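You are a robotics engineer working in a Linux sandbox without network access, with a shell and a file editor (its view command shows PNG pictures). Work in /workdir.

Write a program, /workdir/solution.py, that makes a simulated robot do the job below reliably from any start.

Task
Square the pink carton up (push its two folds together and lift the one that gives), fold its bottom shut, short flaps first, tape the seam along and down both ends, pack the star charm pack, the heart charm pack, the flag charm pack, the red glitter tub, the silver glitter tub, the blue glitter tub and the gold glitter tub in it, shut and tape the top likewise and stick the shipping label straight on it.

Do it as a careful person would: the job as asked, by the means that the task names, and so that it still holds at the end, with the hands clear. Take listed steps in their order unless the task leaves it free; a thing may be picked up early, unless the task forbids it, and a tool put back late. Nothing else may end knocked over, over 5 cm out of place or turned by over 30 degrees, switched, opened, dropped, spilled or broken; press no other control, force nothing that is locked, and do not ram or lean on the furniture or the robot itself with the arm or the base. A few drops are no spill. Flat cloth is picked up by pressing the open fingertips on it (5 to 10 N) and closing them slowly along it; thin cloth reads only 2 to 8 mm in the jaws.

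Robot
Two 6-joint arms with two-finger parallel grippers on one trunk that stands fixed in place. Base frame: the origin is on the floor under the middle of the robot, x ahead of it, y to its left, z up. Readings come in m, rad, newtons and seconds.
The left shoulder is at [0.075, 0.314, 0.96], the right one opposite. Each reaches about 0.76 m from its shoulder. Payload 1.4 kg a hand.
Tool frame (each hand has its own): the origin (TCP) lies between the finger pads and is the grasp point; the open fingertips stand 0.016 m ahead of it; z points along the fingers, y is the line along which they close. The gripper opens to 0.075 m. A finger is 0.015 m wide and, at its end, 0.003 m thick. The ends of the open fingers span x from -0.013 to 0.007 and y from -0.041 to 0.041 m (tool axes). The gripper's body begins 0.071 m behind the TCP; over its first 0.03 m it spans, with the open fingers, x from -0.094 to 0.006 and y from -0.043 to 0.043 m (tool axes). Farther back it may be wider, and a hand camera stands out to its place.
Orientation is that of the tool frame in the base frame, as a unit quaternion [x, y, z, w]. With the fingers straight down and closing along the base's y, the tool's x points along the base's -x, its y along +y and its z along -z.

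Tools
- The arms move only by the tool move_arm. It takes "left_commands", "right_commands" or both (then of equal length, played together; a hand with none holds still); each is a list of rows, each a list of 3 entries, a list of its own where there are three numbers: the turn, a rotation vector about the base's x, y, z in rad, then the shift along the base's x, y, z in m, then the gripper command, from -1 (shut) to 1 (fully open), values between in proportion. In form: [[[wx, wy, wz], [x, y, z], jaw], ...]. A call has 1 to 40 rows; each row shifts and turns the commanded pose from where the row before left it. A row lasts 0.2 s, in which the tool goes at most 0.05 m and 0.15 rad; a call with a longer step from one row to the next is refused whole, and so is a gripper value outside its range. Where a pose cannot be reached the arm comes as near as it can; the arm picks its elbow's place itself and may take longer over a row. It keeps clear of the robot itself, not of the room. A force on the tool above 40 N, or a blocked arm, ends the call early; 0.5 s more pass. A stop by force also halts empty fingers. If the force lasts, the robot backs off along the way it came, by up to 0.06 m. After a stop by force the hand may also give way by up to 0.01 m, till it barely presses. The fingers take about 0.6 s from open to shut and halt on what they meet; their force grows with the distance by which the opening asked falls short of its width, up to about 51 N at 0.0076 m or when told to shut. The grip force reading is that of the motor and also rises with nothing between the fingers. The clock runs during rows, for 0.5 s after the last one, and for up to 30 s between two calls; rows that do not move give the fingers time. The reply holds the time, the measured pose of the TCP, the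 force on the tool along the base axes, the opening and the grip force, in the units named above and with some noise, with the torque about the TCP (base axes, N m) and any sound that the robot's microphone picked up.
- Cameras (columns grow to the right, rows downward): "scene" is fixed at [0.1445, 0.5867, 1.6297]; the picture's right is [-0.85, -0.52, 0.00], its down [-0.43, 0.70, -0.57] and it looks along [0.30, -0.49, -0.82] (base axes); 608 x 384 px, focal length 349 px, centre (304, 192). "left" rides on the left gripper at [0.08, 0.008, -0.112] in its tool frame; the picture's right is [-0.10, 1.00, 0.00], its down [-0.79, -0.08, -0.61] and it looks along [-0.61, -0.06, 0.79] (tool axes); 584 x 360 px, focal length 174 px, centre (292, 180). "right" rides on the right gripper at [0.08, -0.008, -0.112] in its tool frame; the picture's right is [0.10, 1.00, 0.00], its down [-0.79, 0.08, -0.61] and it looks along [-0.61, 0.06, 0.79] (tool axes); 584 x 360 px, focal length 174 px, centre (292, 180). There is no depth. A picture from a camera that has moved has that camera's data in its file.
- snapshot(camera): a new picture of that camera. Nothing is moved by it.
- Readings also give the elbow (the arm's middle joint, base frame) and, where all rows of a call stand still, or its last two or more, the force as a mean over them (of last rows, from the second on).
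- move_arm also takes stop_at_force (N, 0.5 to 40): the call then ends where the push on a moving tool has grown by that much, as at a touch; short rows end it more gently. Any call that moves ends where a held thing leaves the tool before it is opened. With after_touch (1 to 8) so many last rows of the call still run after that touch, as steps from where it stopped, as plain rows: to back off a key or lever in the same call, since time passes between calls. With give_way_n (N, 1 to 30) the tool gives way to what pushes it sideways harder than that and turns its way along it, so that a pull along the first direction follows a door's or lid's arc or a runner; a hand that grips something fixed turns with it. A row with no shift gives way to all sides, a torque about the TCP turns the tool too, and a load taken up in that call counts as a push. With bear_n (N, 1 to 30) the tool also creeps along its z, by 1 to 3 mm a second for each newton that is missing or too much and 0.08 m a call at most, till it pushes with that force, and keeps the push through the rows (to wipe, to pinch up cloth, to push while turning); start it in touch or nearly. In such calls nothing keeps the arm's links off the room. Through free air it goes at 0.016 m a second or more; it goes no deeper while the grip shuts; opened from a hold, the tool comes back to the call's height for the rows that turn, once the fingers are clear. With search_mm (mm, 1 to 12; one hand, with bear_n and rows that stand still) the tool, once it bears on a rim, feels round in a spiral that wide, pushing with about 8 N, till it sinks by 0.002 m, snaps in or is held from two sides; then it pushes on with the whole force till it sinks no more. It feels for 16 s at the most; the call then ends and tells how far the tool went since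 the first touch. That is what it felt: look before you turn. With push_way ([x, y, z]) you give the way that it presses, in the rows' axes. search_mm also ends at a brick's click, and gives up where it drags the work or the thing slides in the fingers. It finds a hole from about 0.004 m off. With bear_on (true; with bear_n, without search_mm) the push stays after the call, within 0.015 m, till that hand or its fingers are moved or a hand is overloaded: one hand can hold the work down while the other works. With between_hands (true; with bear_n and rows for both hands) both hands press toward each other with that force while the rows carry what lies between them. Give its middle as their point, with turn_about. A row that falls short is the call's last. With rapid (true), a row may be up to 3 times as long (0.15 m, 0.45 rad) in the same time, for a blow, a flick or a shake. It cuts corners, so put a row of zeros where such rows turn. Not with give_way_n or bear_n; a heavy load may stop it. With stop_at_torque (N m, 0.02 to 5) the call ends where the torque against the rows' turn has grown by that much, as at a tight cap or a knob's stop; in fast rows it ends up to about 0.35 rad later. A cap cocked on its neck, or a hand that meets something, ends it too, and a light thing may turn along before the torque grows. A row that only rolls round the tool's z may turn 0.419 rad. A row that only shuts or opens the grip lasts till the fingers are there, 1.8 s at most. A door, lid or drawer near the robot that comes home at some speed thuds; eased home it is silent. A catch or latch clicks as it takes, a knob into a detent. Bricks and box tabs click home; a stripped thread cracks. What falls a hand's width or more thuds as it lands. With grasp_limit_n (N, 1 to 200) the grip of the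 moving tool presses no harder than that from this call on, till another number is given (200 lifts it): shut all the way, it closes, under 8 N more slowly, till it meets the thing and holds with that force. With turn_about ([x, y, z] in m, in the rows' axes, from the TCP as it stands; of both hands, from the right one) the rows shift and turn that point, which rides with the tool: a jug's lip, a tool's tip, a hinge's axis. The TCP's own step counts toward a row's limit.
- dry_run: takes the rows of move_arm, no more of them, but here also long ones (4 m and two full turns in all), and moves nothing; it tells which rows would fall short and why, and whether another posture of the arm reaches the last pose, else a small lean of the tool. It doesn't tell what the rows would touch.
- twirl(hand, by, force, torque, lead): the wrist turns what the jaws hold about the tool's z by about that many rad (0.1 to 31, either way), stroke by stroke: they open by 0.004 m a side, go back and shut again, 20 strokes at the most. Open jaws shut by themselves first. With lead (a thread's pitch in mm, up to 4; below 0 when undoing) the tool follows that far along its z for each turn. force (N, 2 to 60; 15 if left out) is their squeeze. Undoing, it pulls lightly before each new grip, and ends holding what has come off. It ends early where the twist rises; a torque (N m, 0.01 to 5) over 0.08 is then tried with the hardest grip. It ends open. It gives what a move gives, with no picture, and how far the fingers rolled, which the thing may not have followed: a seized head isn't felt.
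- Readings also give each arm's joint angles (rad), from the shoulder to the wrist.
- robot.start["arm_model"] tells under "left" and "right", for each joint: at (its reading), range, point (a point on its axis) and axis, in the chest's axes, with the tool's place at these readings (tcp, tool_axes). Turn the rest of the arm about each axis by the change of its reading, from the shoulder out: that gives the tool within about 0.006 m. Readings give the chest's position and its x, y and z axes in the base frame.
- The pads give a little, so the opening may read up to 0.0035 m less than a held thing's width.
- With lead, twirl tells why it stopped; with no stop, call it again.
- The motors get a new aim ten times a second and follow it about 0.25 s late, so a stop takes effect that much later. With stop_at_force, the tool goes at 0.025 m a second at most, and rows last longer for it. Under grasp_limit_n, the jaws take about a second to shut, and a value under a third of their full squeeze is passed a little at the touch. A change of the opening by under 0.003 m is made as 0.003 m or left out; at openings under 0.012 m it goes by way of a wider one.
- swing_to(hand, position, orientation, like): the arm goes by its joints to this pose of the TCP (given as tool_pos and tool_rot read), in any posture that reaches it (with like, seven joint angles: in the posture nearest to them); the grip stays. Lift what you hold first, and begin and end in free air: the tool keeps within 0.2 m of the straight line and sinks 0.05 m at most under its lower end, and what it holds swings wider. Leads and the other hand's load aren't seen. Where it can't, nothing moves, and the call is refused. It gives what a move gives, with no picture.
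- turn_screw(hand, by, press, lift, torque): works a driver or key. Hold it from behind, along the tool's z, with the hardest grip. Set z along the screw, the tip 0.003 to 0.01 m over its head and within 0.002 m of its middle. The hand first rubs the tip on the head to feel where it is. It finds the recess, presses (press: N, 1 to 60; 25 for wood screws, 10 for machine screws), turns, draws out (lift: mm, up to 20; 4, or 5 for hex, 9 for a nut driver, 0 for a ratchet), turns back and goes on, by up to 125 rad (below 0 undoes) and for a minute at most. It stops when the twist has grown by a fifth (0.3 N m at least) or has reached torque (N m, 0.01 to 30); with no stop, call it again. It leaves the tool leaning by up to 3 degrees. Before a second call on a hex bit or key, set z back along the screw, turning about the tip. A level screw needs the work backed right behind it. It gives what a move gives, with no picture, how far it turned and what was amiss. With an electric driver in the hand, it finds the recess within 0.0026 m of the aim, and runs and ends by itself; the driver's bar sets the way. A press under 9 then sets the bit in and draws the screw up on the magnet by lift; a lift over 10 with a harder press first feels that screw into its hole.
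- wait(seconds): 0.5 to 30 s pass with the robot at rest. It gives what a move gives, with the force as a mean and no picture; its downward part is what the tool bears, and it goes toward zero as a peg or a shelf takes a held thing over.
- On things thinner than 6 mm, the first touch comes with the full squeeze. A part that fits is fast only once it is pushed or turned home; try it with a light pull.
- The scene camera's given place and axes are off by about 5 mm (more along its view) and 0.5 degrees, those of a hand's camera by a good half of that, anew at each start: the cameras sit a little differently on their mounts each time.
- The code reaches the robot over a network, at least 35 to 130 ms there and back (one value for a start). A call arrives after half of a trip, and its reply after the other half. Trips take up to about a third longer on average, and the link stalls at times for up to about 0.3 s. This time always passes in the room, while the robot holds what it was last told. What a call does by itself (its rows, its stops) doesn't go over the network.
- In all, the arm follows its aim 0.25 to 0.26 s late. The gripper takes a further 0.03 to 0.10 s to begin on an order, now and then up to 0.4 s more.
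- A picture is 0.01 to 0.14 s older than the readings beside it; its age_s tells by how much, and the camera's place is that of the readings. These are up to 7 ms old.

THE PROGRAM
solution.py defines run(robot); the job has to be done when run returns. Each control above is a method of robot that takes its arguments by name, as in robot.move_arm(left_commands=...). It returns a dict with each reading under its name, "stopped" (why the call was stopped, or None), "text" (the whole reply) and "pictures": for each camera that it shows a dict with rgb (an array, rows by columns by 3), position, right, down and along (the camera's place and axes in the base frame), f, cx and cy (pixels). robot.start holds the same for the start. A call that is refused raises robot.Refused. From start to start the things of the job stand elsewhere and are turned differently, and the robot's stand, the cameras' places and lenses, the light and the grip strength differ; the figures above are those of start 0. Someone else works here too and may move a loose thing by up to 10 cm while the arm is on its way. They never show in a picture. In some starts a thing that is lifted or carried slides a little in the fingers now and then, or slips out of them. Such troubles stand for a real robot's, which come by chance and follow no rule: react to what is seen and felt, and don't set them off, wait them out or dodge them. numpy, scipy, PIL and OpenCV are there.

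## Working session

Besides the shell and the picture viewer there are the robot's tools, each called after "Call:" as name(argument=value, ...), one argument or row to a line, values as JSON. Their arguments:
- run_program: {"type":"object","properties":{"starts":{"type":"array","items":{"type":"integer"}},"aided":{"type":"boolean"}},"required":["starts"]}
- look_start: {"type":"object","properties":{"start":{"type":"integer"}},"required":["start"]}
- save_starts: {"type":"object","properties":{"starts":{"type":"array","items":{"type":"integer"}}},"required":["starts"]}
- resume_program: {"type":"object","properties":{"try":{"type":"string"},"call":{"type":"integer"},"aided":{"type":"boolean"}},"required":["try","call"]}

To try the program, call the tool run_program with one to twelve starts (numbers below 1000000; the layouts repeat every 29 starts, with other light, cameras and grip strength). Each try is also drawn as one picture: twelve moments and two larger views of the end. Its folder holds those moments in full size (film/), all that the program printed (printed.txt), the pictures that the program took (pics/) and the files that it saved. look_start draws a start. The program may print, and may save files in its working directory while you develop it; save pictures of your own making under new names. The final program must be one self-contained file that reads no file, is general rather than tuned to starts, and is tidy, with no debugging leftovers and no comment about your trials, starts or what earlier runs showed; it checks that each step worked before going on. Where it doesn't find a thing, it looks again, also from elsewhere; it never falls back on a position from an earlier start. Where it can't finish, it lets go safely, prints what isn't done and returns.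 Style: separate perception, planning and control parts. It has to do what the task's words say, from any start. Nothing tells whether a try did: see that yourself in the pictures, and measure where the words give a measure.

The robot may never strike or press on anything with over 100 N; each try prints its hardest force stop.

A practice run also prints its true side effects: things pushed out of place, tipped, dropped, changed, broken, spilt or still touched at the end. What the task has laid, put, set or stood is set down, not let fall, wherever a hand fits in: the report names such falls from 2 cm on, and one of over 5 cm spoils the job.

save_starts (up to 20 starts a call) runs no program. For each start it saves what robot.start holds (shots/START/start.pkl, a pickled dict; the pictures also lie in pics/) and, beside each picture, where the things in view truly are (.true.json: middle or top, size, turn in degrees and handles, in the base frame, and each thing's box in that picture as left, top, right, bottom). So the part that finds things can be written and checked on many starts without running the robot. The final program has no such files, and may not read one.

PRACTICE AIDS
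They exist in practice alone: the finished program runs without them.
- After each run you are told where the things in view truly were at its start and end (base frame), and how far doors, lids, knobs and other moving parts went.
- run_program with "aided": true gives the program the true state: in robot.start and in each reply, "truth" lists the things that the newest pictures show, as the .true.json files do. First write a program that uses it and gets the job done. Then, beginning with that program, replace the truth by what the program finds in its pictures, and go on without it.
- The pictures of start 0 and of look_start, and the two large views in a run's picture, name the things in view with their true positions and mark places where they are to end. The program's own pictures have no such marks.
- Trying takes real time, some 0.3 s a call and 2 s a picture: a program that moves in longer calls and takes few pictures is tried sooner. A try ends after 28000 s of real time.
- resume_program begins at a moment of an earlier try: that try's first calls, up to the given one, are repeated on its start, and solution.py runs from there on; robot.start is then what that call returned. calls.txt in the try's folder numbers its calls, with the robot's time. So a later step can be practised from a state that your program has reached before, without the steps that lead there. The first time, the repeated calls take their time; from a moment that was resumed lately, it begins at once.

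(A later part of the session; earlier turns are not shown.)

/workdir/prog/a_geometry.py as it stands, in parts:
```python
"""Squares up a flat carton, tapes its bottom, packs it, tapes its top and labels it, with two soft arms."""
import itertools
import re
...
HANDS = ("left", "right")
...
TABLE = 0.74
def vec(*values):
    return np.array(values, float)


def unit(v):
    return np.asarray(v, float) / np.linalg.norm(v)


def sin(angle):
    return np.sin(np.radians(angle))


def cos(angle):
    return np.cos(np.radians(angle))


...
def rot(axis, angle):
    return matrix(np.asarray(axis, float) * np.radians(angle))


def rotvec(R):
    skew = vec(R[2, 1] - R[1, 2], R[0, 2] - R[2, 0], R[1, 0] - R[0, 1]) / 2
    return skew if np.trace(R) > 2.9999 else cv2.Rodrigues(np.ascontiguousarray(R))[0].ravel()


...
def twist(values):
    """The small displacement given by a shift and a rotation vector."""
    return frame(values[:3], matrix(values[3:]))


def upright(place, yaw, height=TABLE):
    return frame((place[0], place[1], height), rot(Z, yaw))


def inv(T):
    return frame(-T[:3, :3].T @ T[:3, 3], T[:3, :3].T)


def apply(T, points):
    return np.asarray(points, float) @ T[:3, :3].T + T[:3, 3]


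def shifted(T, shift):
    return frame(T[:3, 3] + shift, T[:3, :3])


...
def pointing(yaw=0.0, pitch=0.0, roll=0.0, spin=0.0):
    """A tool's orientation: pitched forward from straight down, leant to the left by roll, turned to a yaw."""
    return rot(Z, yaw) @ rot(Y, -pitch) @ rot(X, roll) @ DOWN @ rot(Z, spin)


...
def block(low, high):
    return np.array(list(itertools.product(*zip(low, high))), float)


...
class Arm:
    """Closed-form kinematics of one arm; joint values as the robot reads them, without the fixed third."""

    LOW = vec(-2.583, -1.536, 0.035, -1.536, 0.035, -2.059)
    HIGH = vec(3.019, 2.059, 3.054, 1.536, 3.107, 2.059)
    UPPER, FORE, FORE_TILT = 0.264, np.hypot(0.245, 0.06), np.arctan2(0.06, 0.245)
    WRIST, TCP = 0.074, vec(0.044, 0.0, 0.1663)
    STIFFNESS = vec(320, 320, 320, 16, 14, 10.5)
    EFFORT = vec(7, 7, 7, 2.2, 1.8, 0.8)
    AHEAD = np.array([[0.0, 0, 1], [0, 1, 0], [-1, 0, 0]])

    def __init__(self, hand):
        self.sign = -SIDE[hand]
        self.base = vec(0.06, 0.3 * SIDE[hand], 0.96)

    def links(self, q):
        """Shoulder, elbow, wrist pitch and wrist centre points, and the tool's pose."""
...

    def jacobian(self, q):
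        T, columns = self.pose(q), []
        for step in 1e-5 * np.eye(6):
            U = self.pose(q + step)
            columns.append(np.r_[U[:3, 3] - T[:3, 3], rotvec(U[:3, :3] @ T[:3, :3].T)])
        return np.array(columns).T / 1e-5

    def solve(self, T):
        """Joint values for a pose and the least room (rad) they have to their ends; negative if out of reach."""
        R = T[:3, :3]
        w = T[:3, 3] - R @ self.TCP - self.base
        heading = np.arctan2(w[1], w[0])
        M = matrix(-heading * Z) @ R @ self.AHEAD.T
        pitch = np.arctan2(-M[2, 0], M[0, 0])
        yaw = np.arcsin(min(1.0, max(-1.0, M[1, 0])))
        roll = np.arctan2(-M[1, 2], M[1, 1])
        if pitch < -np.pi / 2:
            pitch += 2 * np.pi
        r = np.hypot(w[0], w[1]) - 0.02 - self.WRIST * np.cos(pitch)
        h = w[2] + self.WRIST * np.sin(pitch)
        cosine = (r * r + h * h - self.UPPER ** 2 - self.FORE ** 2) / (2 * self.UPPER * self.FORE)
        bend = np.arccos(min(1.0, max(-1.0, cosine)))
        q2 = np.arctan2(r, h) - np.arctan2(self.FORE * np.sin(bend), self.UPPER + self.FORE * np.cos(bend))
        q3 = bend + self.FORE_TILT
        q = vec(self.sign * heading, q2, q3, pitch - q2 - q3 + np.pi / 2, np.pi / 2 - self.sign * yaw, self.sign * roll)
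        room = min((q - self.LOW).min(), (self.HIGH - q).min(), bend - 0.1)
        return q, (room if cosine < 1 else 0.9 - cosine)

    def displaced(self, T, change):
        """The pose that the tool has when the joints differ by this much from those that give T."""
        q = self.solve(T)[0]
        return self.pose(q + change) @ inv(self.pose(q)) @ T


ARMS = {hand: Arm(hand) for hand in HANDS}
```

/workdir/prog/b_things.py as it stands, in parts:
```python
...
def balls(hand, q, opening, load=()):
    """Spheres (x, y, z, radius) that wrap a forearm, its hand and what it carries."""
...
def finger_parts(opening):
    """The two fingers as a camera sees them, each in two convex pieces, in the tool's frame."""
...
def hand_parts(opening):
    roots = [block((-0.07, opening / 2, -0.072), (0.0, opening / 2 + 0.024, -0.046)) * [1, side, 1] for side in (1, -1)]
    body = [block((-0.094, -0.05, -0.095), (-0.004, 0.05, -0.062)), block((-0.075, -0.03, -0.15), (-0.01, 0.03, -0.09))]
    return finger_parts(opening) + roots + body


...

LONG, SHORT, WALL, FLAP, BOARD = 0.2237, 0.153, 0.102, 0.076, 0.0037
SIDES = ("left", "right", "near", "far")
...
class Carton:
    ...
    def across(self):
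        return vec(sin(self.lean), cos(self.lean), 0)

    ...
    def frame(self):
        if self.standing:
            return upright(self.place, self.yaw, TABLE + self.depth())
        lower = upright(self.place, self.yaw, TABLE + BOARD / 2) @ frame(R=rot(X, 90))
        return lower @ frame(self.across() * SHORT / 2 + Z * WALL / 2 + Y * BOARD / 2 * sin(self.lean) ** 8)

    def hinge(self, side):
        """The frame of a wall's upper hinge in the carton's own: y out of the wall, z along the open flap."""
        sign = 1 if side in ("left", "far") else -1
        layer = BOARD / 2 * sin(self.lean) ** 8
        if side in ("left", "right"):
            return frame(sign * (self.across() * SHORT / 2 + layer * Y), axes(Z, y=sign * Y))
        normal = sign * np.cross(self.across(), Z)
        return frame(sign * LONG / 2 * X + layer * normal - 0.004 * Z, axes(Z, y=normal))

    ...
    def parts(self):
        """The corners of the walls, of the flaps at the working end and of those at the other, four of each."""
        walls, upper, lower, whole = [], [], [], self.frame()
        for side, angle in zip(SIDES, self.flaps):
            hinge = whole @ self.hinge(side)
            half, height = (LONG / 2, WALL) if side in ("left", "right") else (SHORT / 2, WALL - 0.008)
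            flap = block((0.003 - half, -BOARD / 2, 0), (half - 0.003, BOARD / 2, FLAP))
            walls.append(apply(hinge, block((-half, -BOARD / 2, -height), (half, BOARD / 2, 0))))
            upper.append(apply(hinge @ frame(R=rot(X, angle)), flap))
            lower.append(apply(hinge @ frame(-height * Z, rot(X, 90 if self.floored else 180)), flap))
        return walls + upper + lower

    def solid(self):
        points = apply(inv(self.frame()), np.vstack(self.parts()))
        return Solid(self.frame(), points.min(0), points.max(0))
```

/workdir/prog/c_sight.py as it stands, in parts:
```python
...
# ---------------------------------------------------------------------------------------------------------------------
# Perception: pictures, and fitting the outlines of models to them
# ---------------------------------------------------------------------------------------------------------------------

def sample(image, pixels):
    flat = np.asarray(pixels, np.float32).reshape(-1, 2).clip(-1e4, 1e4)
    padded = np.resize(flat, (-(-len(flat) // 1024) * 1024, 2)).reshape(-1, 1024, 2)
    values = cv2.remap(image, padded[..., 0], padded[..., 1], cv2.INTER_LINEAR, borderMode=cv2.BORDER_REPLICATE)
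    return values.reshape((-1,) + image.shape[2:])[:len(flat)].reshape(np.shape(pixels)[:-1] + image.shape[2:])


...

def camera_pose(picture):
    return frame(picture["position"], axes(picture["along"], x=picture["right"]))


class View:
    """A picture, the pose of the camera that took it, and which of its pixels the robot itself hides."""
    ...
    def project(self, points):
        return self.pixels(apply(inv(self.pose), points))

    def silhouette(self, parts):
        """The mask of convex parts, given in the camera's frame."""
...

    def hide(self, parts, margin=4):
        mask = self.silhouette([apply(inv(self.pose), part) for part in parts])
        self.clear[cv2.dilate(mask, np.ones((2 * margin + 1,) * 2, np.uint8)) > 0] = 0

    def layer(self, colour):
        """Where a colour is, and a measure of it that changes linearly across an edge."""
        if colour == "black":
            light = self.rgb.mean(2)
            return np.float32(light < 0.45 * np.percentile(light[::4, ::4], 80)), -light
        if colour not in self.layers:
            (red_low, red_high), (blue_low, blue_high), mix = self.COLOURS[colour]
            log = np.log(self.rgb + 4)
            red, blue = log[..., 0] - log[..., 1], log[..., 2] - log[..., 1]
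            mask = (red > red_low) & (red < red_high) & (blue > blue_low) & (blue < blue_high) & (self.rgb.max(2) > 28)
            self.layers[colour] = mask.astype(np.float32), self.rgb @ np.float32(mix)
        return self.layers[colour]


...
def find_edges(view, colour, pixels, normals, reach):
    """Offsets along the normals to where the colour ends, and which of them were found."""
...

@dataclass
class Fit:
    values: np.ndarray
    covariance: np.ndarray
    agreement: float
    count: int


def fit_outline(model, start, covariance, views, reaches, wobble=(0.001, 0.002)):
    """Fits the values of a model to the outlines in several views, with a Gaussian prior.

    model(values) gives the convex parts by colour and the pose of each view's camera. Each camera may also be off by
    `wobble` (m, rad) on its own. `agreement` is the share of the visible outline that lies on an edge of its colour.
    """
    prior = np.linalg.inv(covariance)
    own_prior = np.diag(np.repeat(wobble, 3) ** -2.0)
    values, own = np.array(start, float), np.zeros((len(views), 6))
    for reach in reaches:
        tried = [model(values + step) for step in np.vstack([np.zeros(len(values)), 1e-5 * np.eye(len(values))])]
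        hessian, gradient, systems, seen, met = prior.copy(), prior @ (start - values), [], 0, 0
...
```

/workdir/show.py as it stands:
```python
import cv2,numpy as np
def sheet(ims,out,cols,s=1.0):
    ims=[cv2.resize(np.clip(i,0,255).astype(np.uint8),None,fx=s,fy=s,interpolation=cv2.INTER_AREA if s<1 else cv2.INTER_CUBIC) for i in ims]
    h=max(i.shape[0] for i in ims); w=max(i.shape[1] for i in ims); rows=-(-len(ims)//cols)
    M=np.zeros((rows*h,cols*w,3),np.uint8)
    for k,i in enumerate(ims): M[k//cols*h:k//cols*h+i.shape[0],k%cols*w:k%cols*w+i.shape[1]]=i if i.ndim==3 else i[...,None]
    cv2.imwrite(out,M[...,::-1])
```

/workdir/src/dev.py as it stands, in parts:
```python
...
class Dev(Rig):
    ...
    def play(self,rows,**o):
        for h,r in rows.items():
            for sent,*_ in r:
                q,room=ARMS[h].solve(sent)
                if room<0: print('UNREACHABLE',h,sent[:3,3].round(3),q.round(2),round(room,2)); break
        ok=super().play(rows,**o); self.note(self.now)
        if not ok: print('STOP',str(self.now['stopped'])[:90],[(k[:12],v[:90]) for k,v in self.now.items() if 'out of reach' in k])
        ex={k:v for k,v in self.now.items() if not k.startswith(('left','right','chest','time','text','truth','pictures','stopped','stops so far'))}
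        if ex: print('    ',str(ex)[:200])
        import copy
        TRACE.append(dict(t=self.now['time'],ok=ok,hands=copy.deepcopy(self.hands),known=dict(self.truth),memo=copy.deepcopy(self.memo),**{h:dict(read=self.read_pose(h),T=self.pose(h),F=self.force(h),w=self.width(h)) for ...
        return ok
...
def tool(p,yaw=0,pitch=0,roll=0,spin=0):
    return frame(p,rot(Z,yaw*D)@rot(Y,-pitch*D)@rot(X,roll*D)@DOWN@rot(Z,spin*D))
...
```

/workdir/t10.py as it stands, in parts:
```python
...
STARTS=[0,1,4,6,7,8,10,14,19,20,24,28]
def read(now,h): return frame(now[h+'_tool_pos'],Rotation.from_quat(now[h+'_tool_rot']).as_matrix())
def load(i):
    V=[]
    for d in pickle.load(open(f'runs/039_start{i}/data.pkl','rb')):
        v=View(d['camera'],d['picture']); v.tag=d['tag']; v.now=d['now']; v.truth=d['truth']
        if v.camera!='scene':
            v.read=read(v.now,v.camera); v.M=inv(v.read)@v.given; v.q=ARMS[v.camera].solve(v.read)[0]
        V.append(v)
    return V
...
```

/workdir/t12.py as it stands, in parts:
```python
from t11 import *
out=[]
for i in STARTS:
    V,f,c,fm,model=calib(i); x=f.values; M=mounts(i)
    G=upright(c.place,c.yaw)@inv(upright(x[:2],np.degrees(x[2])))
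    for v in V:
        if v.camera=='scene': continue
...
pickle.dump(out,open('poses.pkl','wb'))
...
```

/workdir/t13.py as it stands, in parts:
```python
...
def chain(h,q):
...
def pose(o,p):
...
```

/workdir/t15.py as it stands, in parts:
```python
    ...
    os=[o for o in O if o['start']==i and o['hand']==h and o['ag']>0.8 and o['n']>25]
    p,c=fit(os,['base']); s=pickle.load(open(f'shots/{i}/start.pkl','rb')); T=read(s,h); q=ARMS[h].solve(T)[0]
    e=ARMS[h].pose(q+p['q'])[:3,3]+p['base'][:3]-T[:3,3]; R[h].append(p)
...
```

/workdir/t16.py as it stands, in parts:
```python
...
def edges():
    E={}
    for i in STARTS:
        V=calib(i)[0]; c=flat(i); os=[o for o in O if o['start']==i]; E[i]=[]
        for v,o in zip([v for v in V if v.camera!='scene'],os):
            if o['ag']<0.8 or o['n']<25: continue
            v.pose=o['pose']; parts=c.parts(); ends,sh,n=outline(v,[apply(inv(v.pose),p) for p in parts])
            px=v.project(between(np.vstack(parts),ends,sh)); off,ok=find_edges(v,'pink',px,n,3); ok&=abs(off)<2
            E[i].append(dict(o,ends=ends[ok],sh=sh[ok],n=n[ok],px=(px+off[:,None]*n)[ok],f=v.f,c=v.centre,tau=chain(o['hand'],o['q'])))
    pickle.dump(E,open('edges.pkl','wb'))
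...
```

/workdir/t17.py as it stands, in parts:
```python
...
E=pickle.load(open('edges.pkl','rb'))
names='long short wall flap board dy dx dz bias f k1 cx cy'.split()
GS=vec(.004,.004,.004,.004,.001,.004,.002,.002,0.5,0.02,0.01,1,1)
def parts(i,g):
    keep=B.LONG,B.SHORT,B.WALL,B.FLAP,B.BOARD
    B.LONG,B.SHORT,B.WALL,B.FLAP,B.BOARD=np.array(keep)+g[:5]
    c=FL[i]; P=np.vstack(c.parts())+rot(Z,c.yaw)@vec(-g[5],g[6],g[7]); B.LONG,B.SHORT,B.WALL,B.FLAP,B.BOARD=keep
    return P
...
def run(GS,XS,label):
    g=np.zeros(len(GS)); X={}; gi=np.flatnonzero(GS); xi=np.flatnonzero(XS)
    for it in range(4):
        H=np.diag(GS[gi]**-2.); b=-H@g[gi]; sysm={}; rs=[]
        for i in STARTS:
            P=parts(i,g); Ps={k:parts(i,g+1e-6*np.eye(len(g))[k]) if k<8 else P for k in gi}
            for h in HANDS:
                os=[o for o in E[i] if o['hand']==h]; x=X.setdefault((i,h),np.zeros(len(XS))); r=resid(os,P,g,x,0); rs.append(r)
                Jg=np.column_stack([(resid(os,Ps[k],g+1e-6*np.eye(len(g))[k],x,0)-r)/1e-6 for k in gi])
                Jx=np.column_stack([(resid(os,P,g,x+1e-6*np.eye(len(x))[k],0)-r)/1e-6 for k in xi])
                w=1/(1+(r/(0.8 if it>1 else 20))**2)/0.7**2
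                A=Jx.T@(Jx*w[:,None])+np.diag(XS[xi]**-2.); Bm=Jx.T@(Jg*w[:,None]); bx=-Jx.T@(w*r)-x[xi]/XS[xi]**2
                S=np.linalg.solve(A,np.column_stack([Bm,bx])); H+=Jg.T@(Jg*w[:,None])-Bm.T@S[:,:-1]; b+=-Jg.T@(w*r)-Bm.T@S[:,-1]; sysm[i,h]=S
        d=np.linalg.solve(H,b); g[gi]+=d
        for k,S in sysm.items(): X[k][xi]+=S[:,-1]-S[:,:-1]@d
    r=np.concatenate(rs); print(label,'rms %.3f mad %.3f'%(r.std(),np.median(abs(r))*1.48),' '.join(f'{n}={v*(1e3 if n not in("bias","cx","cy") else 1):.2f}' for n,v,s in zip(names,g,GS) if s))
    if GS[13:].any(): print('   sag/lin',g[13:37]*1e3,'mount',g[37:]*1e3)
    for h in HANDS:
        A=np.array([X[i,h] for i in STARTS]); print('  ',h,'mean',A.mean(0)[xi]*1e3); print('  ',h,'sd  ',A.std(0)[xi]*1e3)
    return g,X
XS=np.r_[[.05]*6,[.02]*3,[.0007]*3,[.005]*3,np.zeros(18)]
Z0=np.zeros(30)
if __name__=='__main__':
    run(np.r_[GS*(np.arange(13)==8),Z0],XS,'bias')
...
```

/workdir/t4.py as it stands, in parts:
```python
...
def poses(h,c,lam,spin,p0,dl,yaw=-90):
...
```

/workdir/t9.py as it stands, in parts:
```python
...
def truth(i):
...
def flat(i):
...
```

View /workdir/v/a.png

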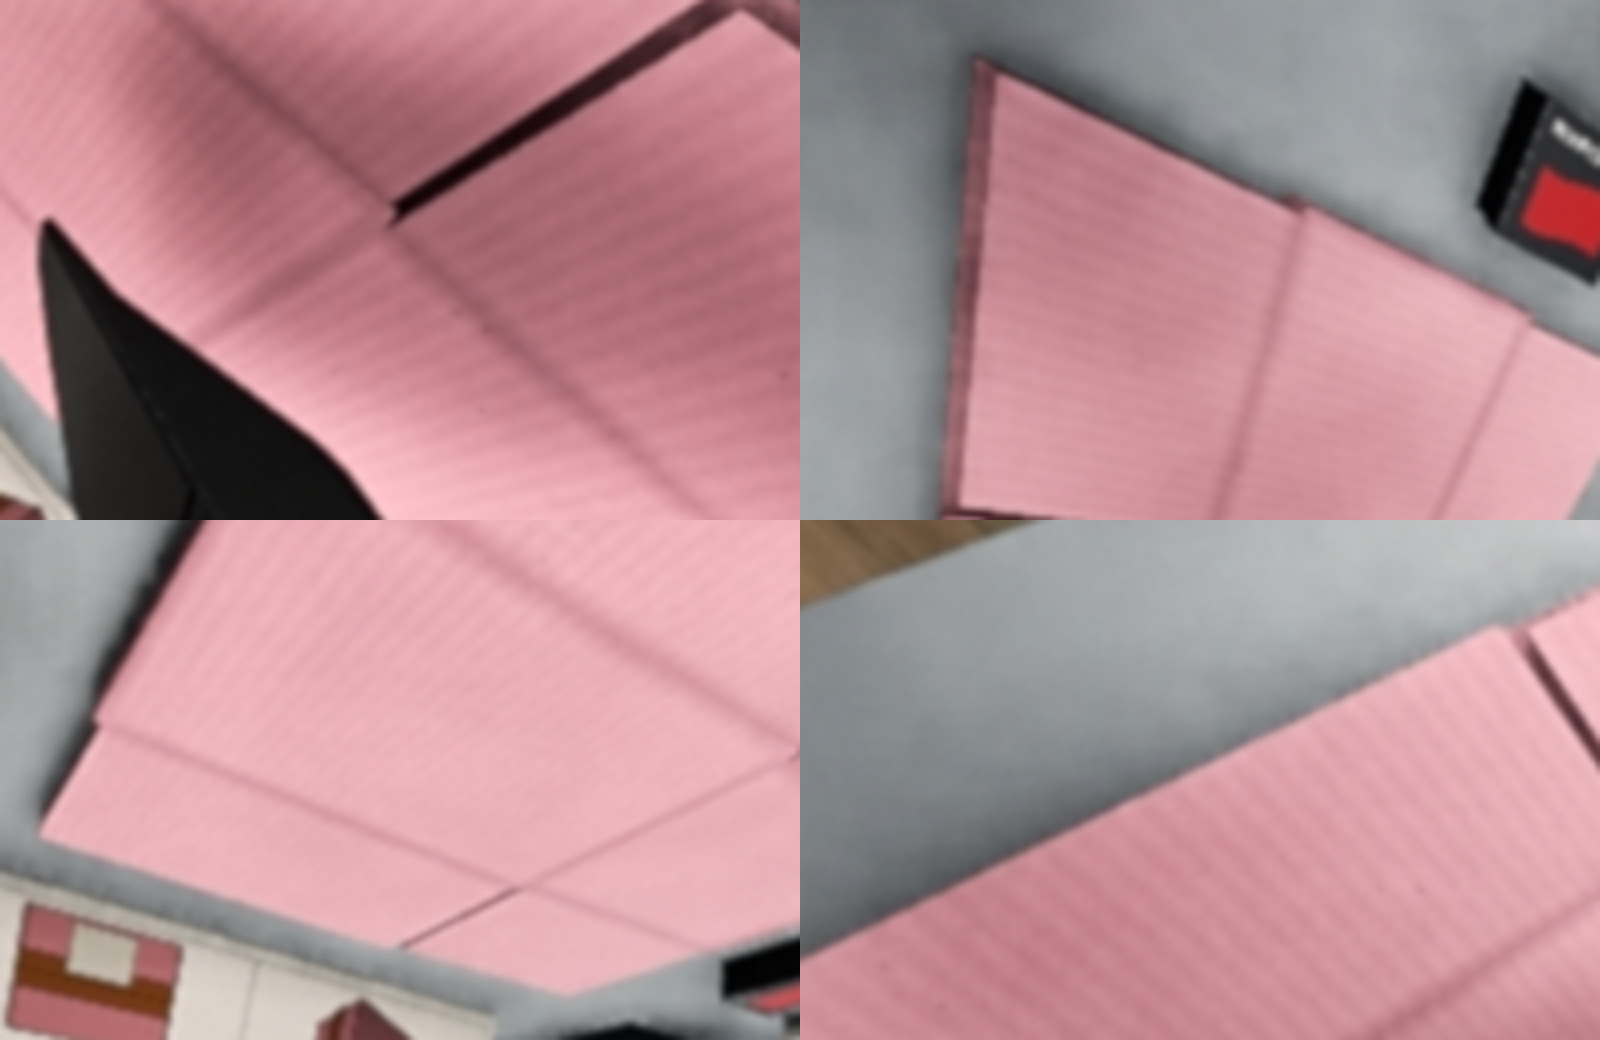

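```bash
cd /workdir; python3 - <<'E'
import re
s=open('prog/b_things.py').read()
s=s.replace("LONG, SHORT, WALL, FLAP, BOARD = 0.2237, 0.153, 0.102, 0.076, 0.0037","LONG, SHORT, WALL, FLAP, BOARD, SLOT = 0.22, 0.15, 0.102, 0.075, 0.0037, 0.002")
s=s.replace('''        lower = upright(self.place, self.yaw, TABLE + BOARD / 2) @ frame(R=rot(X, 90))
        return lower @ frame(self.across() * SHORT / 2 + Z * WALL / 2 + Y * BOARD / 2 * sin(self.lean) ** 8)''','''        lower = upright(self.place, self.yaw, TABLE + BOARD) @ frame(R=rot(X, 90))
        return lower @ frame(self.across() * SHORT / 2 + Z * WALL / 2)''')
s=s.replace('''        layer = BOARD / 2 * sin(self.lean) ** 8
''','').replace("layer * Y","BOARD / 2 * Y").replace("layer * normal","BOARD / 2 * normal")
s=s.replace("block((0.003 - half, -BOARD / 2, 0), (half - 0.003, BOARD / 2, FLAP))","block((SLOT - half, -BOARD / 2, 0), (half - SLOT, BOARD / 2, FLAP))")
s=s.replace('''    def solid(self):''','''    def upper_face(self):
        """The faces that are up while the carton lies flat."""
        return [part[part[:, 2].argsort()[4:]] for part in map(self.parts().__getitem__, (0, 3, 4, 7, 8, 11))]

    def solid(self):''')
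open('prog/b_things.py','w').write(s)
s=open('prog/c_sight.py').read()
s=s.replace('''        if colour not in self.layers:
''','''        if colour == "lit pink":
            mask, amount = self.layer("pink")
            red = self.rgb[..., 0]
            return mask * (red > 0.78 * cv2.dilate(red * mask, np.ones((9, 9), np.uint8))), red + 0.5 * amount
        if colour not in self.layers:
''')
open('prog/c_sight.py','w').write(s)
E
python3 - <<'E'
from t10 import *
c=flat(6)
for p in c.parts(): print(p.min(0)*1e3,p.max(0)*1e3)
for p in c.upper_face(): print('U',p.min(0)*1e3,p.max(0)*1e3)
E
```

```text
[ 374.   -444.91  748.93] [ 476.   -224.91  752.63]
[ 374. -295.  740.] [476.  -75.  743.7]
[ 378.   -224.91  743.7 ] [472.   -74.87 752.63]
[ 378.   -445.04  740.  ] [ 472.   -295.    748.93]
[ 299.   -442.91  748.93] [ 374.   -226.91  752.63]
[ 299. -293.  740.] [374.  -77.  743.7]
[ 303.   -222.91  743.77] [378.   -76.87 752.56]
[ 303.   -443.04  740.07] [ 378.   -297.    748.87]
[ 476.   -442.91  748.93] [ 551.   -226.91  752.63]
[ 476. -293.  740.] [551.  -77.  743.7]
[ 472.   -222.91  743.77] [547.   -76.87 752.56]
[ 472.   -443.04  740.07] [ 547.   -297.    748.87]
U [ 374.   -444.91  752.63] [ 476.   -224.91  752.63]
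U [ 378.   -445.04  745.24] [ 472.   -444.91  748.93]
U [ 299.   -442.91  752.63] [ 374.   -226.91  752.63]
U [ 303.   -443.04  745.17] [ 378.   -442.91  748.87]
U [ 476.   -442.91  752.63] [ 551.   -226.91  752.63]
U [ 472.   -443.04  745.17] [ 547.   -442.91  748.87]
```

```bash
cd /workdir; python3 - <<'E'
s=open('prog/b_things.py').read()
s=s.replace("return [part[part[:, 2].argsort()[4:]] for part in map(self.parts().__getitem__, (0, 3, 4, 7, 8, 11))]","return [part[[2, 3, 6, 7]] for part in self.parts()[::2]]")
open('prog/b_things.py','w').write(s)
s=open('t16.py').read()
s=s.replace("parts=c.parts()","parts=c.upper_face()").replace("find_edges(v,'pink',px,n,3); ok&=abs(off)<2","find_edges(v,'lit pink',px,n,4); ok&=abs(off)<3")
open('t16.py','w').write(s)
s=open('t17.py').read()
s=s.replace("np.vstack(c.parts())","np.vstack(c.upper_face())").replace("B.BOARD","B.SLOT").replace("flap board","flap slot")
s=s.replace("    for h in HANDS:\n        A=","""    K=np.concatenate([[ (min(e)//4,min(e)%4,max(e)%4) for e in o['ends']] for i in STARTS for h in HANDS for o in E[i] if o['hand']==h])
    if label in('geom','all'): print('   ',' '.join(f'{k}:{np.median(r[(K==k).all(1)]):.1f}/{r[(K==k).all(1)].std():.1f}'.replace(', ','') for k in sorted(set(tuple(map(int,k)) for k in K)) if (K==k).all(1).sum()>100))
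    for h in HANDS:\n        A=""")
open('t17.py','w').write(s)
E
python3 t12.py >/dev/null; python3 t16.py; python3 t17.py
```

```text
bias rms 0.853 mad 0.652 bias=0.38
   left mean [  0.7  18.2   9.7  -2.9  -9.0  12.0   7.5   3.4   3.6  -0.6   0.1  -2.8   3.5   0.6   4.3]
   left sd   [  9.5   6.0   8.3  34.7  21.7  43.7   9.3   3.5   3.0   0.6   0.8   0.9   1.5   1.7   4.8]
   right mean [  1.2  14.6  -4.4  32.3  -0.4 -16.4  10.5   0.6  -0.1   0.8   2.2  -3.3   3.6   0.4  -6.2]
   right sd   [ 10.9   2.4   7.9  46.4  28.6  37.3  11.3   2.8   2.6   0.6   0.7   1.0   2.5   2.1   4.6]
geom rms 0.744 mad 0.576 long=-0.73 short=-0.74 wall=1.56 flap=-0.06 slot=1.30 dy=-0.32 dx=-1.64 dz=-0.62 bias=0.37
    (023):0.2/0.9 (101):-0.1/0.9 (201):-0.1/0.4 (213):-0.0/0.6 (223):-0.0/0.7 (301):0.0/0.7 (313):0.0/0.8 (413):-0.0/0.5 (423):-0.4/0.8 (501):0.2/0.9 (513):0.0/0.7
   left mean [ -0.5  22.1  10.9  -7.0  -8.1   8.6   4.5   1.8   5.2  -0.2   0.3  -3.0   3.5   1.1   2.2]
   left sd   [  8.4   6.7   9.6  34.3  21.9  43.3   8.7   3.2   3.4   0.6   0.8   0.9   2.3   1.5   4.7]
   right mean [  1.8   4.4  12.6  21.4  -0.2 -15.9   9.2   0.7  -0.1   0.7   2.2  -2.1   4.5   0.6  -5.2]
   right sd   [ 10.4   3.0   6.7  46.9  27.9  37.6  11.5   2.9   2.8   0.6   0.7   1.0   2.6   1.6   4.4]
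geom+lens rms 0.736 mad 0.558 long=-1.35 short=-0.56 wall=0.65 flap=0.22 slot=1.30 dy=-0.33 dx=-1.58 dz=-0.57 bias=0.58 f=-8.41 k1=-0.58 cx=0.30 cy=-0.93
   left mean [ -0.9  22.1   9.0  -6.0  -7.5  10.1   3.9   1.9   4.8  -0.3  -0.4  -1.0   5.4   2.5   4.0]
   left sd   [  8.1   7.0   8.7  34.5  21.6  43.0   8.5   3.3   3.2   0.5   0.7   0.9   2.3   1.5   4.1]
   right mean [  1.6   3.5  13.3  21.2  -0.5 -15.2   9.4   0.6  -0.0   0.8   1.5  -0.2   6.6   1.1  -6.0]
   right sd   [ 10.6   3.2   6.8  46.5  28.0  37.1  11.6   2.8   2.9   0.6   0.7   0.9   2.6   1.5   4.4]
geom+sag+mount rms 0.663 mad 0.471 long=-0.56 short=-0.40 wall=2.37 flap=-0.25 slot=1.24 dy=0.34 dx=-1.62 dz=-0.77 bias=0.08
   sag/lin [  0.0   0.9   0.1  11.4  11.9  16.6   0.0   0.0   0.0   0.0   0.0   0.0   0.0   0.0   0.4   5.9  10.3  13.1   0.0   0.0   0.0   0.0   0.0   0.0] mount [ -1.0  -0.3  -1.0   4.9   5.9  -7.7]
   left mean [ -1.7   5.0   4.7   2.1  -5.6  -1.3   3.9   0.2   3.9  -0.2  -0.4  -0.2   1.2   0.2   1.4]
   left sd   [  6.8   5.7   8.0  33.9  21.6  43.1   8.7   3.8   2.8   0.4   0.7   0.5   1.7   1.7   2.4]
   right mean [  2.5   4.8  12.8  18.5  -0.0  -8.8   9.7   0.9   2.6   0.2   0.4   0.2  -1.1  -0.1  -1.6]
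   right sd   [ 10.1   2.7   7.0  46.2  27.6  36.7  11.3   2.7   2.8   0.6   0.7   0.8   2.1   1.7   4.3]
all rms 0.621 mad 0.442 long=0.24 short=0.07 wall=2.48 flap=0.06 slot=1.32 dy=0.04 dx=-1.15 dz=-0.42 bias=0.38 f=-1.34 k1=-1.16 cx=0.41 cy=0.21
   sag/lin [  0.0   1.9   1.8   3.9  19.1  26.1   3.6   2.3   8.2  -0.9   4.4   0.0   0.0   7.3  -7.0  20.7   2.2 -47.8  -1.5 -38.9  12.1  15.4  -2.2  -8.4] mount [ -0.3  -1.1  -1.0   4.5   5.6  -5.2]
    (023):0.4/0.7 (101):-0.1/0.8 (201):-0.0/0.5 (213):-0.0/0.4 (223):-0.0/0.5 (301):-0.1/0.6 (313):0.0/0.7 (413):0.0/0.4 (423):-0.4/0.7 (501):0.3/0.9 (513):-0.0/0.6
   left mean [ -4.9  -4.9 -13.0  16.1  -7.0   1.8   3.0   2.6   2.7  -0.3  -0.2  -0.0   1.3  -0.1   2.2]
   left sd   [  7.0   5.9   8.2  32.6  21.4  43.2   8.7   3.5   2.7   0.4   0.6   0.5   1.6   1.7   2.7]
   right mean [  5.1 -52.6  28.0  18.3   0.9  -8.8   6.5  -0.9   0.8   0.3   0.2   0.0  -1.2   0.2  -2.3]
   right sd   [ 10.2   3.7   7.6  46.8  27.9  36.2  11.4   2.7   2.7   0.6   0.5   0.8   1.7   1.9   4.1]
```

```bash
cd /workdir; sed -i 's/0.22, 0.15, 0.102, 0.075, 0.0037, 0.002/0.22, 0.15, 0.102, 0.076, 0.0037, 0.003/' prog/b_things.py; python3 t16.py; cat > t18.py <<'E'
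from t17 import *
from scipy.optimize import least_squares
import t17
sag=vec(0,.002,.002,.02,.02,.02)
XS[:3]=0.012
g,X=run(np.r_[GS*np.isin(np.arange(13),[6,8]),sag,np.zeros(6),sag,np.zeros(6),[.004]*3,[.01]*3],XS,'sag')
for h,k in zip(HANDS,(0,1)):
    def res(q):
        return np.concatenate([ARMS[h].pose(q+X[i,h][:6]+g[13+12*k:19+12*k]*chain(h,q))[:3,3]+X[i,h][6:9]-ARMS[h].pose(q)[:3,3] for i in STARTS])
    s=least_squares(res,vec(0,0.3,1.5,1.3,1.57,0)); print('ref',s.x*100,ARMS[h].pose(s.x)[:3,3]*100,ARMS[h].pose(s.x)[:3,2]*10,s.fun.reshape(-1,3).mean(0)*1e3,s.fun.reshape(-1,3).std(0)*1e3)
    for q in (vec(0,0.5,1.5,1.14,1.571,0),vec(0.3,0.5,1.5,1.14,1.571,0.3)):
        r=res(q).reshape(-1,3); print(ARMS[h].pose(q)[:3,3]*100,r.mean(0)*1e3,r.std(0)*1e3)
XS2=XS.copy(); XS2[15:21]=vec(0,.001,.001,.005,.005,.005); run(np.r_[GS*np.isin(np.arange(13),[6,8]),sag,np.zeros(6),sag,np.zeros(6),[.004]*3,[.01]*3],XS2,'own sag')
XS2=XS.copy(); XS2[27:33]=vec(0,0,0,.01,.01,.01); run(np.r_[GS*np.isin(np.arange(13),[6,8]),sag,np.zeros(6),sag,np.zeros(6),[.004]*3,[.01]*3],XS2,'play')
E
python3 t18.py
```

```text
sag rms 0.683 mad 0.488 dx=-1.50 bias=0.14
   sag/lin [  0.0   0.8  -0.3  11.8  11.8  23.8   0.0   0.0   0.0   0.0   0.0   0.0   0.0  -0.5   0.6   5.3   9.9  14.0   0.0   0.0   0.0   0.0   0.0   0.0] mount [ -1.3  -0.8  -1.3   4.4   6.6  -8.4]
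   left mean [ -1.6   6.6   6.4  -0.1  -5.9  -1.4   3.8   1.0   5.2  -0.2  -0.5  -0.1   1.4   0.0   1.8]
   left sd   [  7.4   5.0   8.1  33.1  21.5  43.2   9.0   3.5   2.7   0.4   0.7   0.5   1.7   1.7   2.5]
   right mean [  2.5  14.3   6.0  19.1  -0.1  -7.8   8.8   0.3   4.5   0.2   0.5   0.1  -1.3   0.1  -2.0]
   right sd   [  9.8   3.3   7.7  47.1  27.6  36.8  11.3   2.6   3.1   0.7   0.6   0.8   2.2   1.6   5.0]
ref [  3.8  65.0 171.4  76.8 142.8 -26.0] [ 41.4  27.4  79.7] [  0.0  -1.4  -9.9] [ -0.0   1.0  -0.0] [  2.8   1.0   1.7]
[ 41.1  30.0  90.4] [  1.9   0.7  -0.1] [  3.1   1.0   1.9]
[ 39.3  18.3  90.4] [  1.9   1.3  -0.0] [  2.4   2.8   1.8]
ref [  5.9  68.9 149.0  96.9 154.7  53.3] [ 44.2 -25.1  83.4] [ -0.1   0.2 -10.0] [  0.1   0.3   0.4] [  0.9   0.7   1.1]
[ 41.1 -30.0  90.4] [  1.4   0.8   0.6] [  0.9   0.9   1.2]
[ 39.3 -18.3  90.4] [  1.4  -1.5   0.5] [  1.0   3.0   1.1]
own sag rms 0.655 mad 0.451 dx=-1.50 bias=0.15
   sag/lin [  0.0   0.8  -0.5  11.7  11.1  21.1   0.0   0.0   0.0   0.0   0.0   0.0   0.0  -0.5   0.6   5.3  10.0  13.3   0.0   0.0   0.0   0.0   0.0   0.0] mount [ -1.4  -0.8  -1.2   4.5   6.8  -8.7]
   left mean [ -1.1   5.9   7.1   0.1  -5.6  -1.8   3.9   1.2   5.0  -0.2  -0.5  -0.2   1.4  -0.1   1.4   0.0  -0.0   0.1   0.1   0.1]
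   left sd   [  7.8   7.8   7.8  33.6  21.9  43.2   9.2   3.5   3.0   0.4   0.7   0.3   1.6   1.7   3.0   0.2   0.9   2.3   3.2   3.2]
   right mean [  2.0  14.6   5.5  19.5  -0.1  -8.1   8.6   0.5   4.5   0.2   0.5   0.2  -1.4   0.2  -1.6  -0.0   0.0   0.0   0.1   0.1]
   right sd   [ 10.2   7.4   6.4  45.7  27.6  36.5  11.1   2.7   2.2   0.5   0.9   1.0   2.5   1.8   4.3   0.6   0.6   2.2   4.1   3.4]
play rms 0.641 mad 0.433 dx=-1.37 bias=0.21
   sag/lin [  0.0   0.8  -0.4  11.9   9.5  -0.6   0.0   0.0   0.0   0.0   0.0   0.0   0.0  -0.2  -2.5   4.0   6.2  23.5   0.0   0.0   0.0   0.0   0.0   0.0] mount [ -0.9  -1.2  -1.2   4.4   6.1  -8.5]
   left mean [ -1.5   7.0   6.2   2.1  -6.0  -1.0   3.7   1.5   5.1  -0.3  -0.5  -0.2   0.9  -0.4   1.8  -2.4   0.9   3.9]
   left sd   [  7.3   5.0   6.9  34.8  21.6  43.7   9.0   3.5   2.8   0.5   0.7   0.6   2.0   1.7   3.1   5.1   1.7   3.5]
   right mean [  4.1  14.4  20.6  13.7   0.8  -5.6   7.7  -0.5   6.3   0.3   0.5   0.2  -0.8   0.5  -2.0   4.4   1.2  -1.6]
   right sd   [ 10.7   2.9   9.5  43.9  28.1  36.7  11.0   2.6   2.2   0.6   1.0   1.0   2.2   1.6   5.2   1.3   2.0   3.4]
```

```bash
cd /workdir; ls -l --time-style=full-iso runs/039_start0/ | head -8; python3 - <<'E'
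s=open('prog/a_geometry.py').read()
a=s.index("    def jacobian(self, q):"); b=s.index("    def solve(self, T):")
s=s[:a]+'''    def jacobian(self, q):
        shoulder, elbow, pitch, centre, T = self.links(q)
        level = vec(-np.sin(self.sign * q[0]), np.cos(q[0]), 0)
        wrist = np.cross(level, unit(centre - pitch))
        pivots = np.array([self.base, shoulder, elbow, pitch, centre, centre])
        turns = np.array([self.sign * Z, level, level, level, self.sign * wrist, self.sign * T[:3, 2]])
        return np.hstack([np.cross(turns, T[:3, 3] - pivots), turns]).T

    def torques(self, q, point, force):
        """The joint torques of a force at a point of the tool."""
        return self.jacobian(q).T @ np.r_[force, np.cross(self.pose(q)[:3, :3] @ point, force)]

    def sag(self, q):
        """How far the wrist bends under the hand's own weight, unseen by the motors."""
        return self.FLEX * self.torques(q, vec(-0.03, 0, -0.09), -9.5 * Z)

'''+s[b:]
s=s.replace("    EFFORT =","    FLEX = vec(0, 0, 0, 0.009, 0.011, 0.018)\n    EFFORT =")
s+='''

@dataclass
class Bias:
    """How the truth differs from an arm's readings: joint offsets, a shift, and the camera's place on the tool."""

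    arm: Arm
    mount: np.ndarray
    offsets: np.ndarray
    shift: np.ndarray

    def true(self, read, change=0.0):
        q = self.arm.solve(read)[0]
        return shifted(self.arm.displaced(read, self.offsets + self.arm.sag(q) + change), self.shift)

    def read(self, true, change=0.0):
        T = shifted(true, -self.shift)
        return self.arm.displaced(T, change - self.offsets - self.arm.sag(self.arm.solve(T)[0]))
'''
open('prog/a_geometry.py','w').write(s)
import sys; sys.path.insert(0,'prog')
from a_geometry import *
for h in HANDS:
    a=ARMS[h]; q=vec(.3,.5,1.4,.7,1.1,.6); T=a.pose(q)
    J=np.array([np.r_[a.pose(q+d)[:3,3]-T[:3,3],rotvec(a.pose(q+d)[:3,:3]@T[:3,:3].T)] for d in 1e-6*np.eye(6)]).T/1e-6
    print(abs(J-a.jacobian(q)).max(),a.sag(q))
E
cat > prog/d_finders.py <<'E'
from c_sight import *
from scipy.linalg import block_diag

# ---------------------------------------------------------------------------------------------------------------------
# Perception: calibrating the arms on the flat carton, and finding the things of the job
# ---------------------------------------------------------------------------------------------------------------------


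def spread(*deviations):
    return np.diag(np.hstack(deviations) ** 2)


class Optics:
    """Knows where the cameras truly are, and turns pictures into views."""

    # The readings are close to the truth in the middle of the work space; most of their error is in the wrist.
    MIDDLE = vec(0.05, 0.62, 1.52, 0.98, 1.53, 0.2)
    OFFSETS, OFFSET_SPREAD = vec(0, 0.009, 0.006, 0, 0, 0), vec(0.01, 0.007, 0.009, 0.045, 0.03, 0.045)

    def __init__(self, pictures, tools):
        self.given = {hand: inv(tools[hand]) @ camera_pose(pictures[hand]) for hand in HANDS}
        self.biases = {hand: self.bias(hand, np.r_[self.OFFSETS, np.zeros(9)]) for hand in HANDS}
        self.scene = np.eye(4)

    def bias(self, hand, values):
        arm = ARMS[hand]
        error = arm.pose(self.MIDDLE + values[:6] + arm.sag(self.MIDDLE))[:3, 3] - arm.pose(self.MIDDLE)[:3, 3]
        return Bias(arm, self.given[hand] @ twist(values[9:]), values[:6], values[6:9] - error)

    def view(self, camera, picture, opening, arms):
        """`arms` are spheres round those parts of the robot that may be in the way."""
        view = View(camera, picture)
        self.place(view)
        view.hide_balls(arms)
        if camera in HANDS:
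            view.hide(hand_parts(opening), view.pose @ inv(self.biases[camera].mount))
        return view

    def place(self, view):
        if view.camera in HANDS:
            bias = self.biases[view.camera]
            view.pose = bias.true(view.given @ inv(self.given[view.camera])) @ bias.mount
        else:
            view.pose = view.given @ self.scene

    def fit_mount(self, hand, views):
        """The camera's place on the tool, from the outline of the open fingers."""
        bare = [view.above_row(205) for view in views if view.camera == hand]
        fingers = {"black": finger_parts(0.075)}
        return fit_outline(lambda x: (fingers, [self.given[hand] @ twist(x)] * len(bare)), np.zeros(6),
                           spread([0.003] * 3, [0.004] * 3), bare, (14, 7, 3, 2), (1e-5, 1e-5))

    def calibrate(self, views, carton):
        """Fits the errors of both arms and all cameras to many views of the flat carton."""
        start = [*carton.place, np.radians(carton.yaw), *np.zeros(6)]
        priors = [spread(0.02, 0.02, 0.05, 0.005, 0.005, 0.008, [0.009] * 3)]
        for hand in HANDS:
            mount = self.fit_mount(hand, views)
            start += [*self.OFFSETS, 0, 0, 0, *mount.values]
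            priors += [spread(self.OFFSET_SPREAD, [0.0025] * 3), mount.covariance + spread([0.001] * 3, [0.005] * 3)]
        joints = {}
        for view in views:
            if view.camera in HANDS:
                q = ARMS[view.camera].solve(view.given @ inv(self.given[view.camera]))[0]
                joints[view] = q + ARMS[view.camera].sag(q)

        def model(x):
            self.biases = {hand: self.bias(hand, values) for hand, values in zip(HANDS, x[9:].reshape(2, 15))}
            self.scene, poses = twist(x[3:9]), []
            for view in views:
                bias = self.biases.get(view.camera)
                poses.append(shifted(bias.arm.pose(joints[view] + bias.offsets), bias.shift) @ bias.mount if bias
                             else view.given @ self.scene)
            return {"lit pink": replace(carton, place=x[:2], yaw=np.degrees(x[2])).upper_face()}, poses

        fit = fit_outline(model, np.array(start), block_diag(*priors), views, (30, 30, 20, 12, 7, 4, 3, 3))
        for view, pose in zip(views, model(fit.values)[1]):
            view.pose = pose
        return replace(carton, place=fit.values[:2], yaw=np.degrees(fit.values[2])), fit.agreement
E
python3 - <<'E'
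s=open('/workdir/prog/c_sight.py').read()
s=s.replace('''    def hide(self, parts, margin=4):
        mask = self.silhouette([apply(inv(self.pose), part) for part in parts])
        self.clear[cv2.dilate(mask, np.ones((2 * margin + 1,) * 2, np.uint8)) > 0] = 0
''','''    def hide(self, parts, T=np.eye(4), margin=6):
        mask = self.silhouette([apply(inv(self.pose) @ T, part) for part in parts])
        self.clear[cv2.dilate(mask, np.ones((2 * margin + 1,) * 2, np.uint8)) > 0] = 0

    def hide_balls(self, spheres):
        self.hide([ball[:3] + ball[3] * BALL for ball in spheres if apply(inv(self.pose), ball[:3])[2] > ball[3]], margin=1)

    def above_row(self, row):
        """A copy in which all that lies above a row is in sight."""
        other = copy.copy(self)
        other.clear = np.zeros_like(self.clear)
        other.clear[2:row, 2:-2] = 1
        return other
''')
s=s.replace("\n\ndef sample(","\nBALL = np.array([unit(p) for p in itertools.product((-1, 0, 1), repeat=3) if any(p)])\n\n\ndef sample(",1)
open('/workdir/prog/c_sight.py','w').write(s)
s=open('/workdir/prog/a_geometry.py').read()
s=s.replace("import itertools","import copy\nimport itertools"); open('/workdir/prog/a_geometry.py','w').write(s)
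E
cat > t19.py <<'E'
from t10 import *
from d_finders import *
from t17 import XS
def survey(i,pick=None):
    s=pickle.load(open(f'shots/{i}/start.pkl','rb')); op=Optics(s['pictures'],{h:read(s,h) for h in HANDS}); V=[]
    for d in pickle.load(open(f'runs/039_start{i}/data.pkl','rb')):
        arms=np.vstack([balls(h,ARMS[h].solve(read(d['now'],h))[0],0.075) for h in HANDS if h!=d['camera']])
        v=op.view(d['camera'],d['picture'],0.075,arms); v.tag=d['tag']; v.truth=d['truth']; V.append(v)
    c=flat(i); c0=replace(c,place=np.array(c.place)+[0.008,-0.008],yaw=c.yaw+1)
    c1,ag=op.calibrate([v for k,v in enumerate(V) if pick is None or k in pick],c0)
    for v in V: op.place(v)
    return op,V,c1,ag
if __name__=='__main__':
  import t17
  sag=vec(0,.002,.002,.02,.02,.02); XS[:3]=0.012
  g,XX=t17.run(np.r_[t17.GS*np.isin(np.arange(13),[6,8]),sag,np.zeros(6),sag,np.zeros(6),[.004]*3,[.01]*3],XS,'sag')
  from t13 import chain
  rng=np.random.default_rng(0); W={h:[] for h in HANDS}
  for h in HANDS:
    while len(W[h])<30:
        R=pointing(rng.uniform(-80,-20),rng.uniform(15,50),rng.uniform(-20,20),rng.uniform(-50,50)) if h=='left' else pointing(rng.uniform(-20,30),rng.uniform(-10,55),rng.uniform(-35,35),rng.uniform(-90,90))
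        q,room=ARMS[h].solve(frame(vec(rng.uniform(.35,.55),rng.uniform(-0.2,0.1) if h=='left' else rng.uniform(-.35,-.05),rng.uniform(.76,.95)),R))
        if room>0.2: W[h].append(q)
  for i in STARTS:
    t=time.time(); op,V,c1,ag=survey(i); c=flat(i); G=upright(c.place,c.yaw)@inv(upright(c1.place,c1.yaw)); txt=''
    for k,h in enumerate(HANDS):
        a=ARMS[h]; x=XX[i,h]
        e=np.array([(G@op.biases[h].true(a.pose(q)))[:3,3]-a.pose(q+x[:6]+g[13+12*k:19+12*k]*chain(h,q))[:3,3]-x[6:9] for q in W[h]])*1e3
        txt+=f' {h[0]} {e.mean(0)} sd {e.std(0)}'
    print(i,round(ag,2),'carton',(c1.place-c.place)*1e3,round(c1.yaw-c.yaw,2),txt,round(time.time()-t,1))
E
python3 t19.py | tail -12
```

```text
total 14096
-rw-r--r-- 1 agent agent      782 1970-01-01 00:00:00.000000000 +0000 calls.txt
-rw-r--r-- 1 agent agent 12765634 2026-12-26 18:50:42.752935205 +0000 data.pkl
drwxr-xr-x 2 agent agent     4096 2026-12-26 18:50:53.442266330 +0000 film
-rw-r--r-- 1 agent agent  1645075 1970-01-01 00:00:00.000000000 +0000 film.png
drwxr-xr-x 2 agent agent     4096 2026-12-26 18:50:39.511422466 +0000 pics
-rw-r--r-- 1 agent agent        5 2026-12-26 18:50:42.752935205 +0000 printed.txt
-rw-r--r-- 1 agent agent     1574 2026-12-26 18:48:42.273449451 +0000 solution.py
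2.175398184419558e-07 [ 0.          0.          0.          0.00525408  0.00372994 -0.00146481]
2.175398184419558e-07 [ 0.          0.          0.          0.00525408  0.00372994 -0.00146481]
0 0.94 carton [ -0.5  -0.2] 0.24  l [  0.6  -0.2  -0.5] sd [  0.5   0.5   0.3] r [  0.3   0.2   0.4] sd [  0.3   0.2   0.4] 2.4
1 0.86 carton [ -2.1   0.8] 0.23  l [  1.4   0.2  -0.1] sd [  0.4   0.3   0.2] r [  1.0  -0.2   1.0] sd [  0.5   0.3   0.6] 2.2
4 0.95 carton [ -3.4   0.1] 0.08  l [  0.1  -0.4   0.2] sd [  0.3   0.3   0.2] r [  1.3  -0.7   0.8] sd [  0.5   0.3   0.5] 2.4
6 0.96 carton [ -2.3  -1.1] 0.33  l [  1.8  -0.4   0.0] sd [  0.3   0.4   0.2] r [  0.5  -0.0   0.8] sd [  0.3   0.2   0.4] 2.5
7 0.96 carton [ -3.9  -0.7] -0.88  l [ -0.6  -0.1  -0.4] sd [  0.3   0.3   0.5] r [  0.8   1.0  -0.2] sd [  0.4   0.4   1.0] 2.4
8 0.96 carton [ -3.0   0.2] -0.1  l [  2.3   0.1   0.2] sd [  0.4   0.4   0.4] r [  2.6  -1.0  -0.4] sd [  0.6   0.3   0.7] 2.3
10 0.96 carton [ -2.7  -0.4] -0.13  l [  1.4   0.3  -0.6] sd [  0.5   0.4   0.4] r [  1.2   0.2   0.6] sd [  0.5   0.3   0.4] 2.3
14 0.96 carton [ -1.8  -2.0] -0.55  l [  1.3  -1.0  -1.0] sd [  0.2   0.3   0.4] r [  1.4  -1.0   0.4] sd [  0.3   0.2   0.4] 2.3
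19 0.96 carton [ -1.7  -0.7] -0.24  l [  1.4   0.1   0.2] sd [  0.3   0.3   0.3] r [  1.8  -0.3  -1.3] sd [  0.4   0.3   0.4] 2.3
20 0.95 carton [ -3.3  -1.3] -0.47  l [  1.1   0.0   0.6] sd [  0.4   0.4   0.6] r [  1.1  -0.2   0.7] sd [  0.3   0.2   0.6] 2.4
24 0.96 carton [ -2.8  -0.1] 0.17  l [  1.3  -0.4  -0.7] sd [  0.2   0.2   0.5] r [  1.9  -0.2   0.4] sd [  0.4   0.2   0.5] 2.3
28 0.94 carton [ -2.3  -1.4] 0.3  l [  0.4  -0.7  -1.2] sd [  0.4   0.4   0.7] r [  2.0   0.4  -0.1] sd [  0.4   0.2   0.7] 2.4
```

```bash
cd /workdir
python3 - <<'E'
s=open('/workdir/prog/c_sight.py').read()
s=s.replace('''    def layer(self, colour):''','''    def lookup(self, points):
        """The colours at points of the room, and which of the points are in sight."""
        pixels = self.project(points)
        return sample(self.rgb, pixels), sample(self.clear, pixels) > 0.99

    def layer(self, colour):''')
s=s.replace('''def camera_pose(picture):''','''def grid(low, high, height, step):
    """Level points in rows along x and columns along y."""
    x, y = np.meshgrid(*(np.arange(a, b, step) for a, b in zip(low, high)), indexing="ij")
    return np.dstack([x, y, np.full_like(x, height)])


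def camera_pose(picture):''')
open('/workdir/prog/c_sight.py','w').write(s)
E
cat > t20.py <<'E'
from t19 import *
D={}
for i in STARTS:
    op,V,c1,ag=survey(i)
    for v in V: v.layers={}; v.rgb=v.rgb.astype(np.float16)
    D[i]=(op,V,c1)
pickle.dump(D,open('/tmp/views.pkl','wb'))
E
python3 t20.py; cat > tv.py <<'E'
from t19 import *
D=pickle.load(open('/tmp/views.pkl','rb'))
for i in D:
    for v in D[i][1]: v.rgb=v.rgb.astype(np.float32)
NAMES=['star charm pack','heart charm pack','flag charm pack','red glitter tub','silver glitter tub','blue glitter tub','gold glitter tub']
def true(i):
    T=truth(i)
    for v in D[i][1]: T.update({t['name']:t for t in v.truth})
    return T
E
python3 - <<'E'
from tv import *
ims=[]
for n in NAMES+['shipping label']:
  for k in (9,10):
    for i in STARTS:
        t=true(i)[n]; c=np.array(t['centre']); z=c[2]+t['size'][2]/2; r=0.06 if 'label' in n else 0.04
        rgb,ok=D[i][1][k].lookup(grid(c[:2]-r,c[:2]+r,z,r/40)); ims.append((rgb*(0.6+0.4*ok[...,None]))[:80,:80])
sheet(ims,'v/a.png',12,1.1)
print({k:v for k,v in true(6).items() if 'carton' not in k and 'pack' not in k and 'tub' not in k})
E
```

```text
{'shipping label': {'name': 'shipping label', 'centre': [0.573, 0.07, 0.815], 'size': [0.06, 0.09, 0.0], 'yaw': -90.0, 'tilt': 0, 'foot_top_z': [0.814, 0.816]}, 'ball of twine': {'name': 'ball of twine', 'centre': [0.4, 0.3, 0.775], 'size': [0.073, 0.073, 0.07], 'yaw': 40.0, 'tilt': 0, 'foot_top_z': [0.74, 0.81]}, 'blue tape gun': {'name': 'blue tape gun', 'centre': [0.444, -0.576, 0.769], 'size': [0.307, 0.125, 0.058], 'yaw': 10.0, 'tilt': 0, 'foot_top_z': [0.74, 0.798], 'handles': [[0.355, -0.609, 0.769]]}, 'label feeder': {'name': 'label feeder', 'centre': [0.611, 0.07, 0.777], 'size': [0.12, 0.118, 0.075], 'yaw': -90.0, 'tilt':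 0, 'foot_top_z': [0.74, 0.815]}, 'pen pot': {'name': 'pen pot', 'centre': [0.39, -0.795, 0.789], 'size': [0.08, 0.08, 0.098], 'yaw': 0.0, 'tilt': 0, 'foot_top_z': [0.74, 0.838]}}
```

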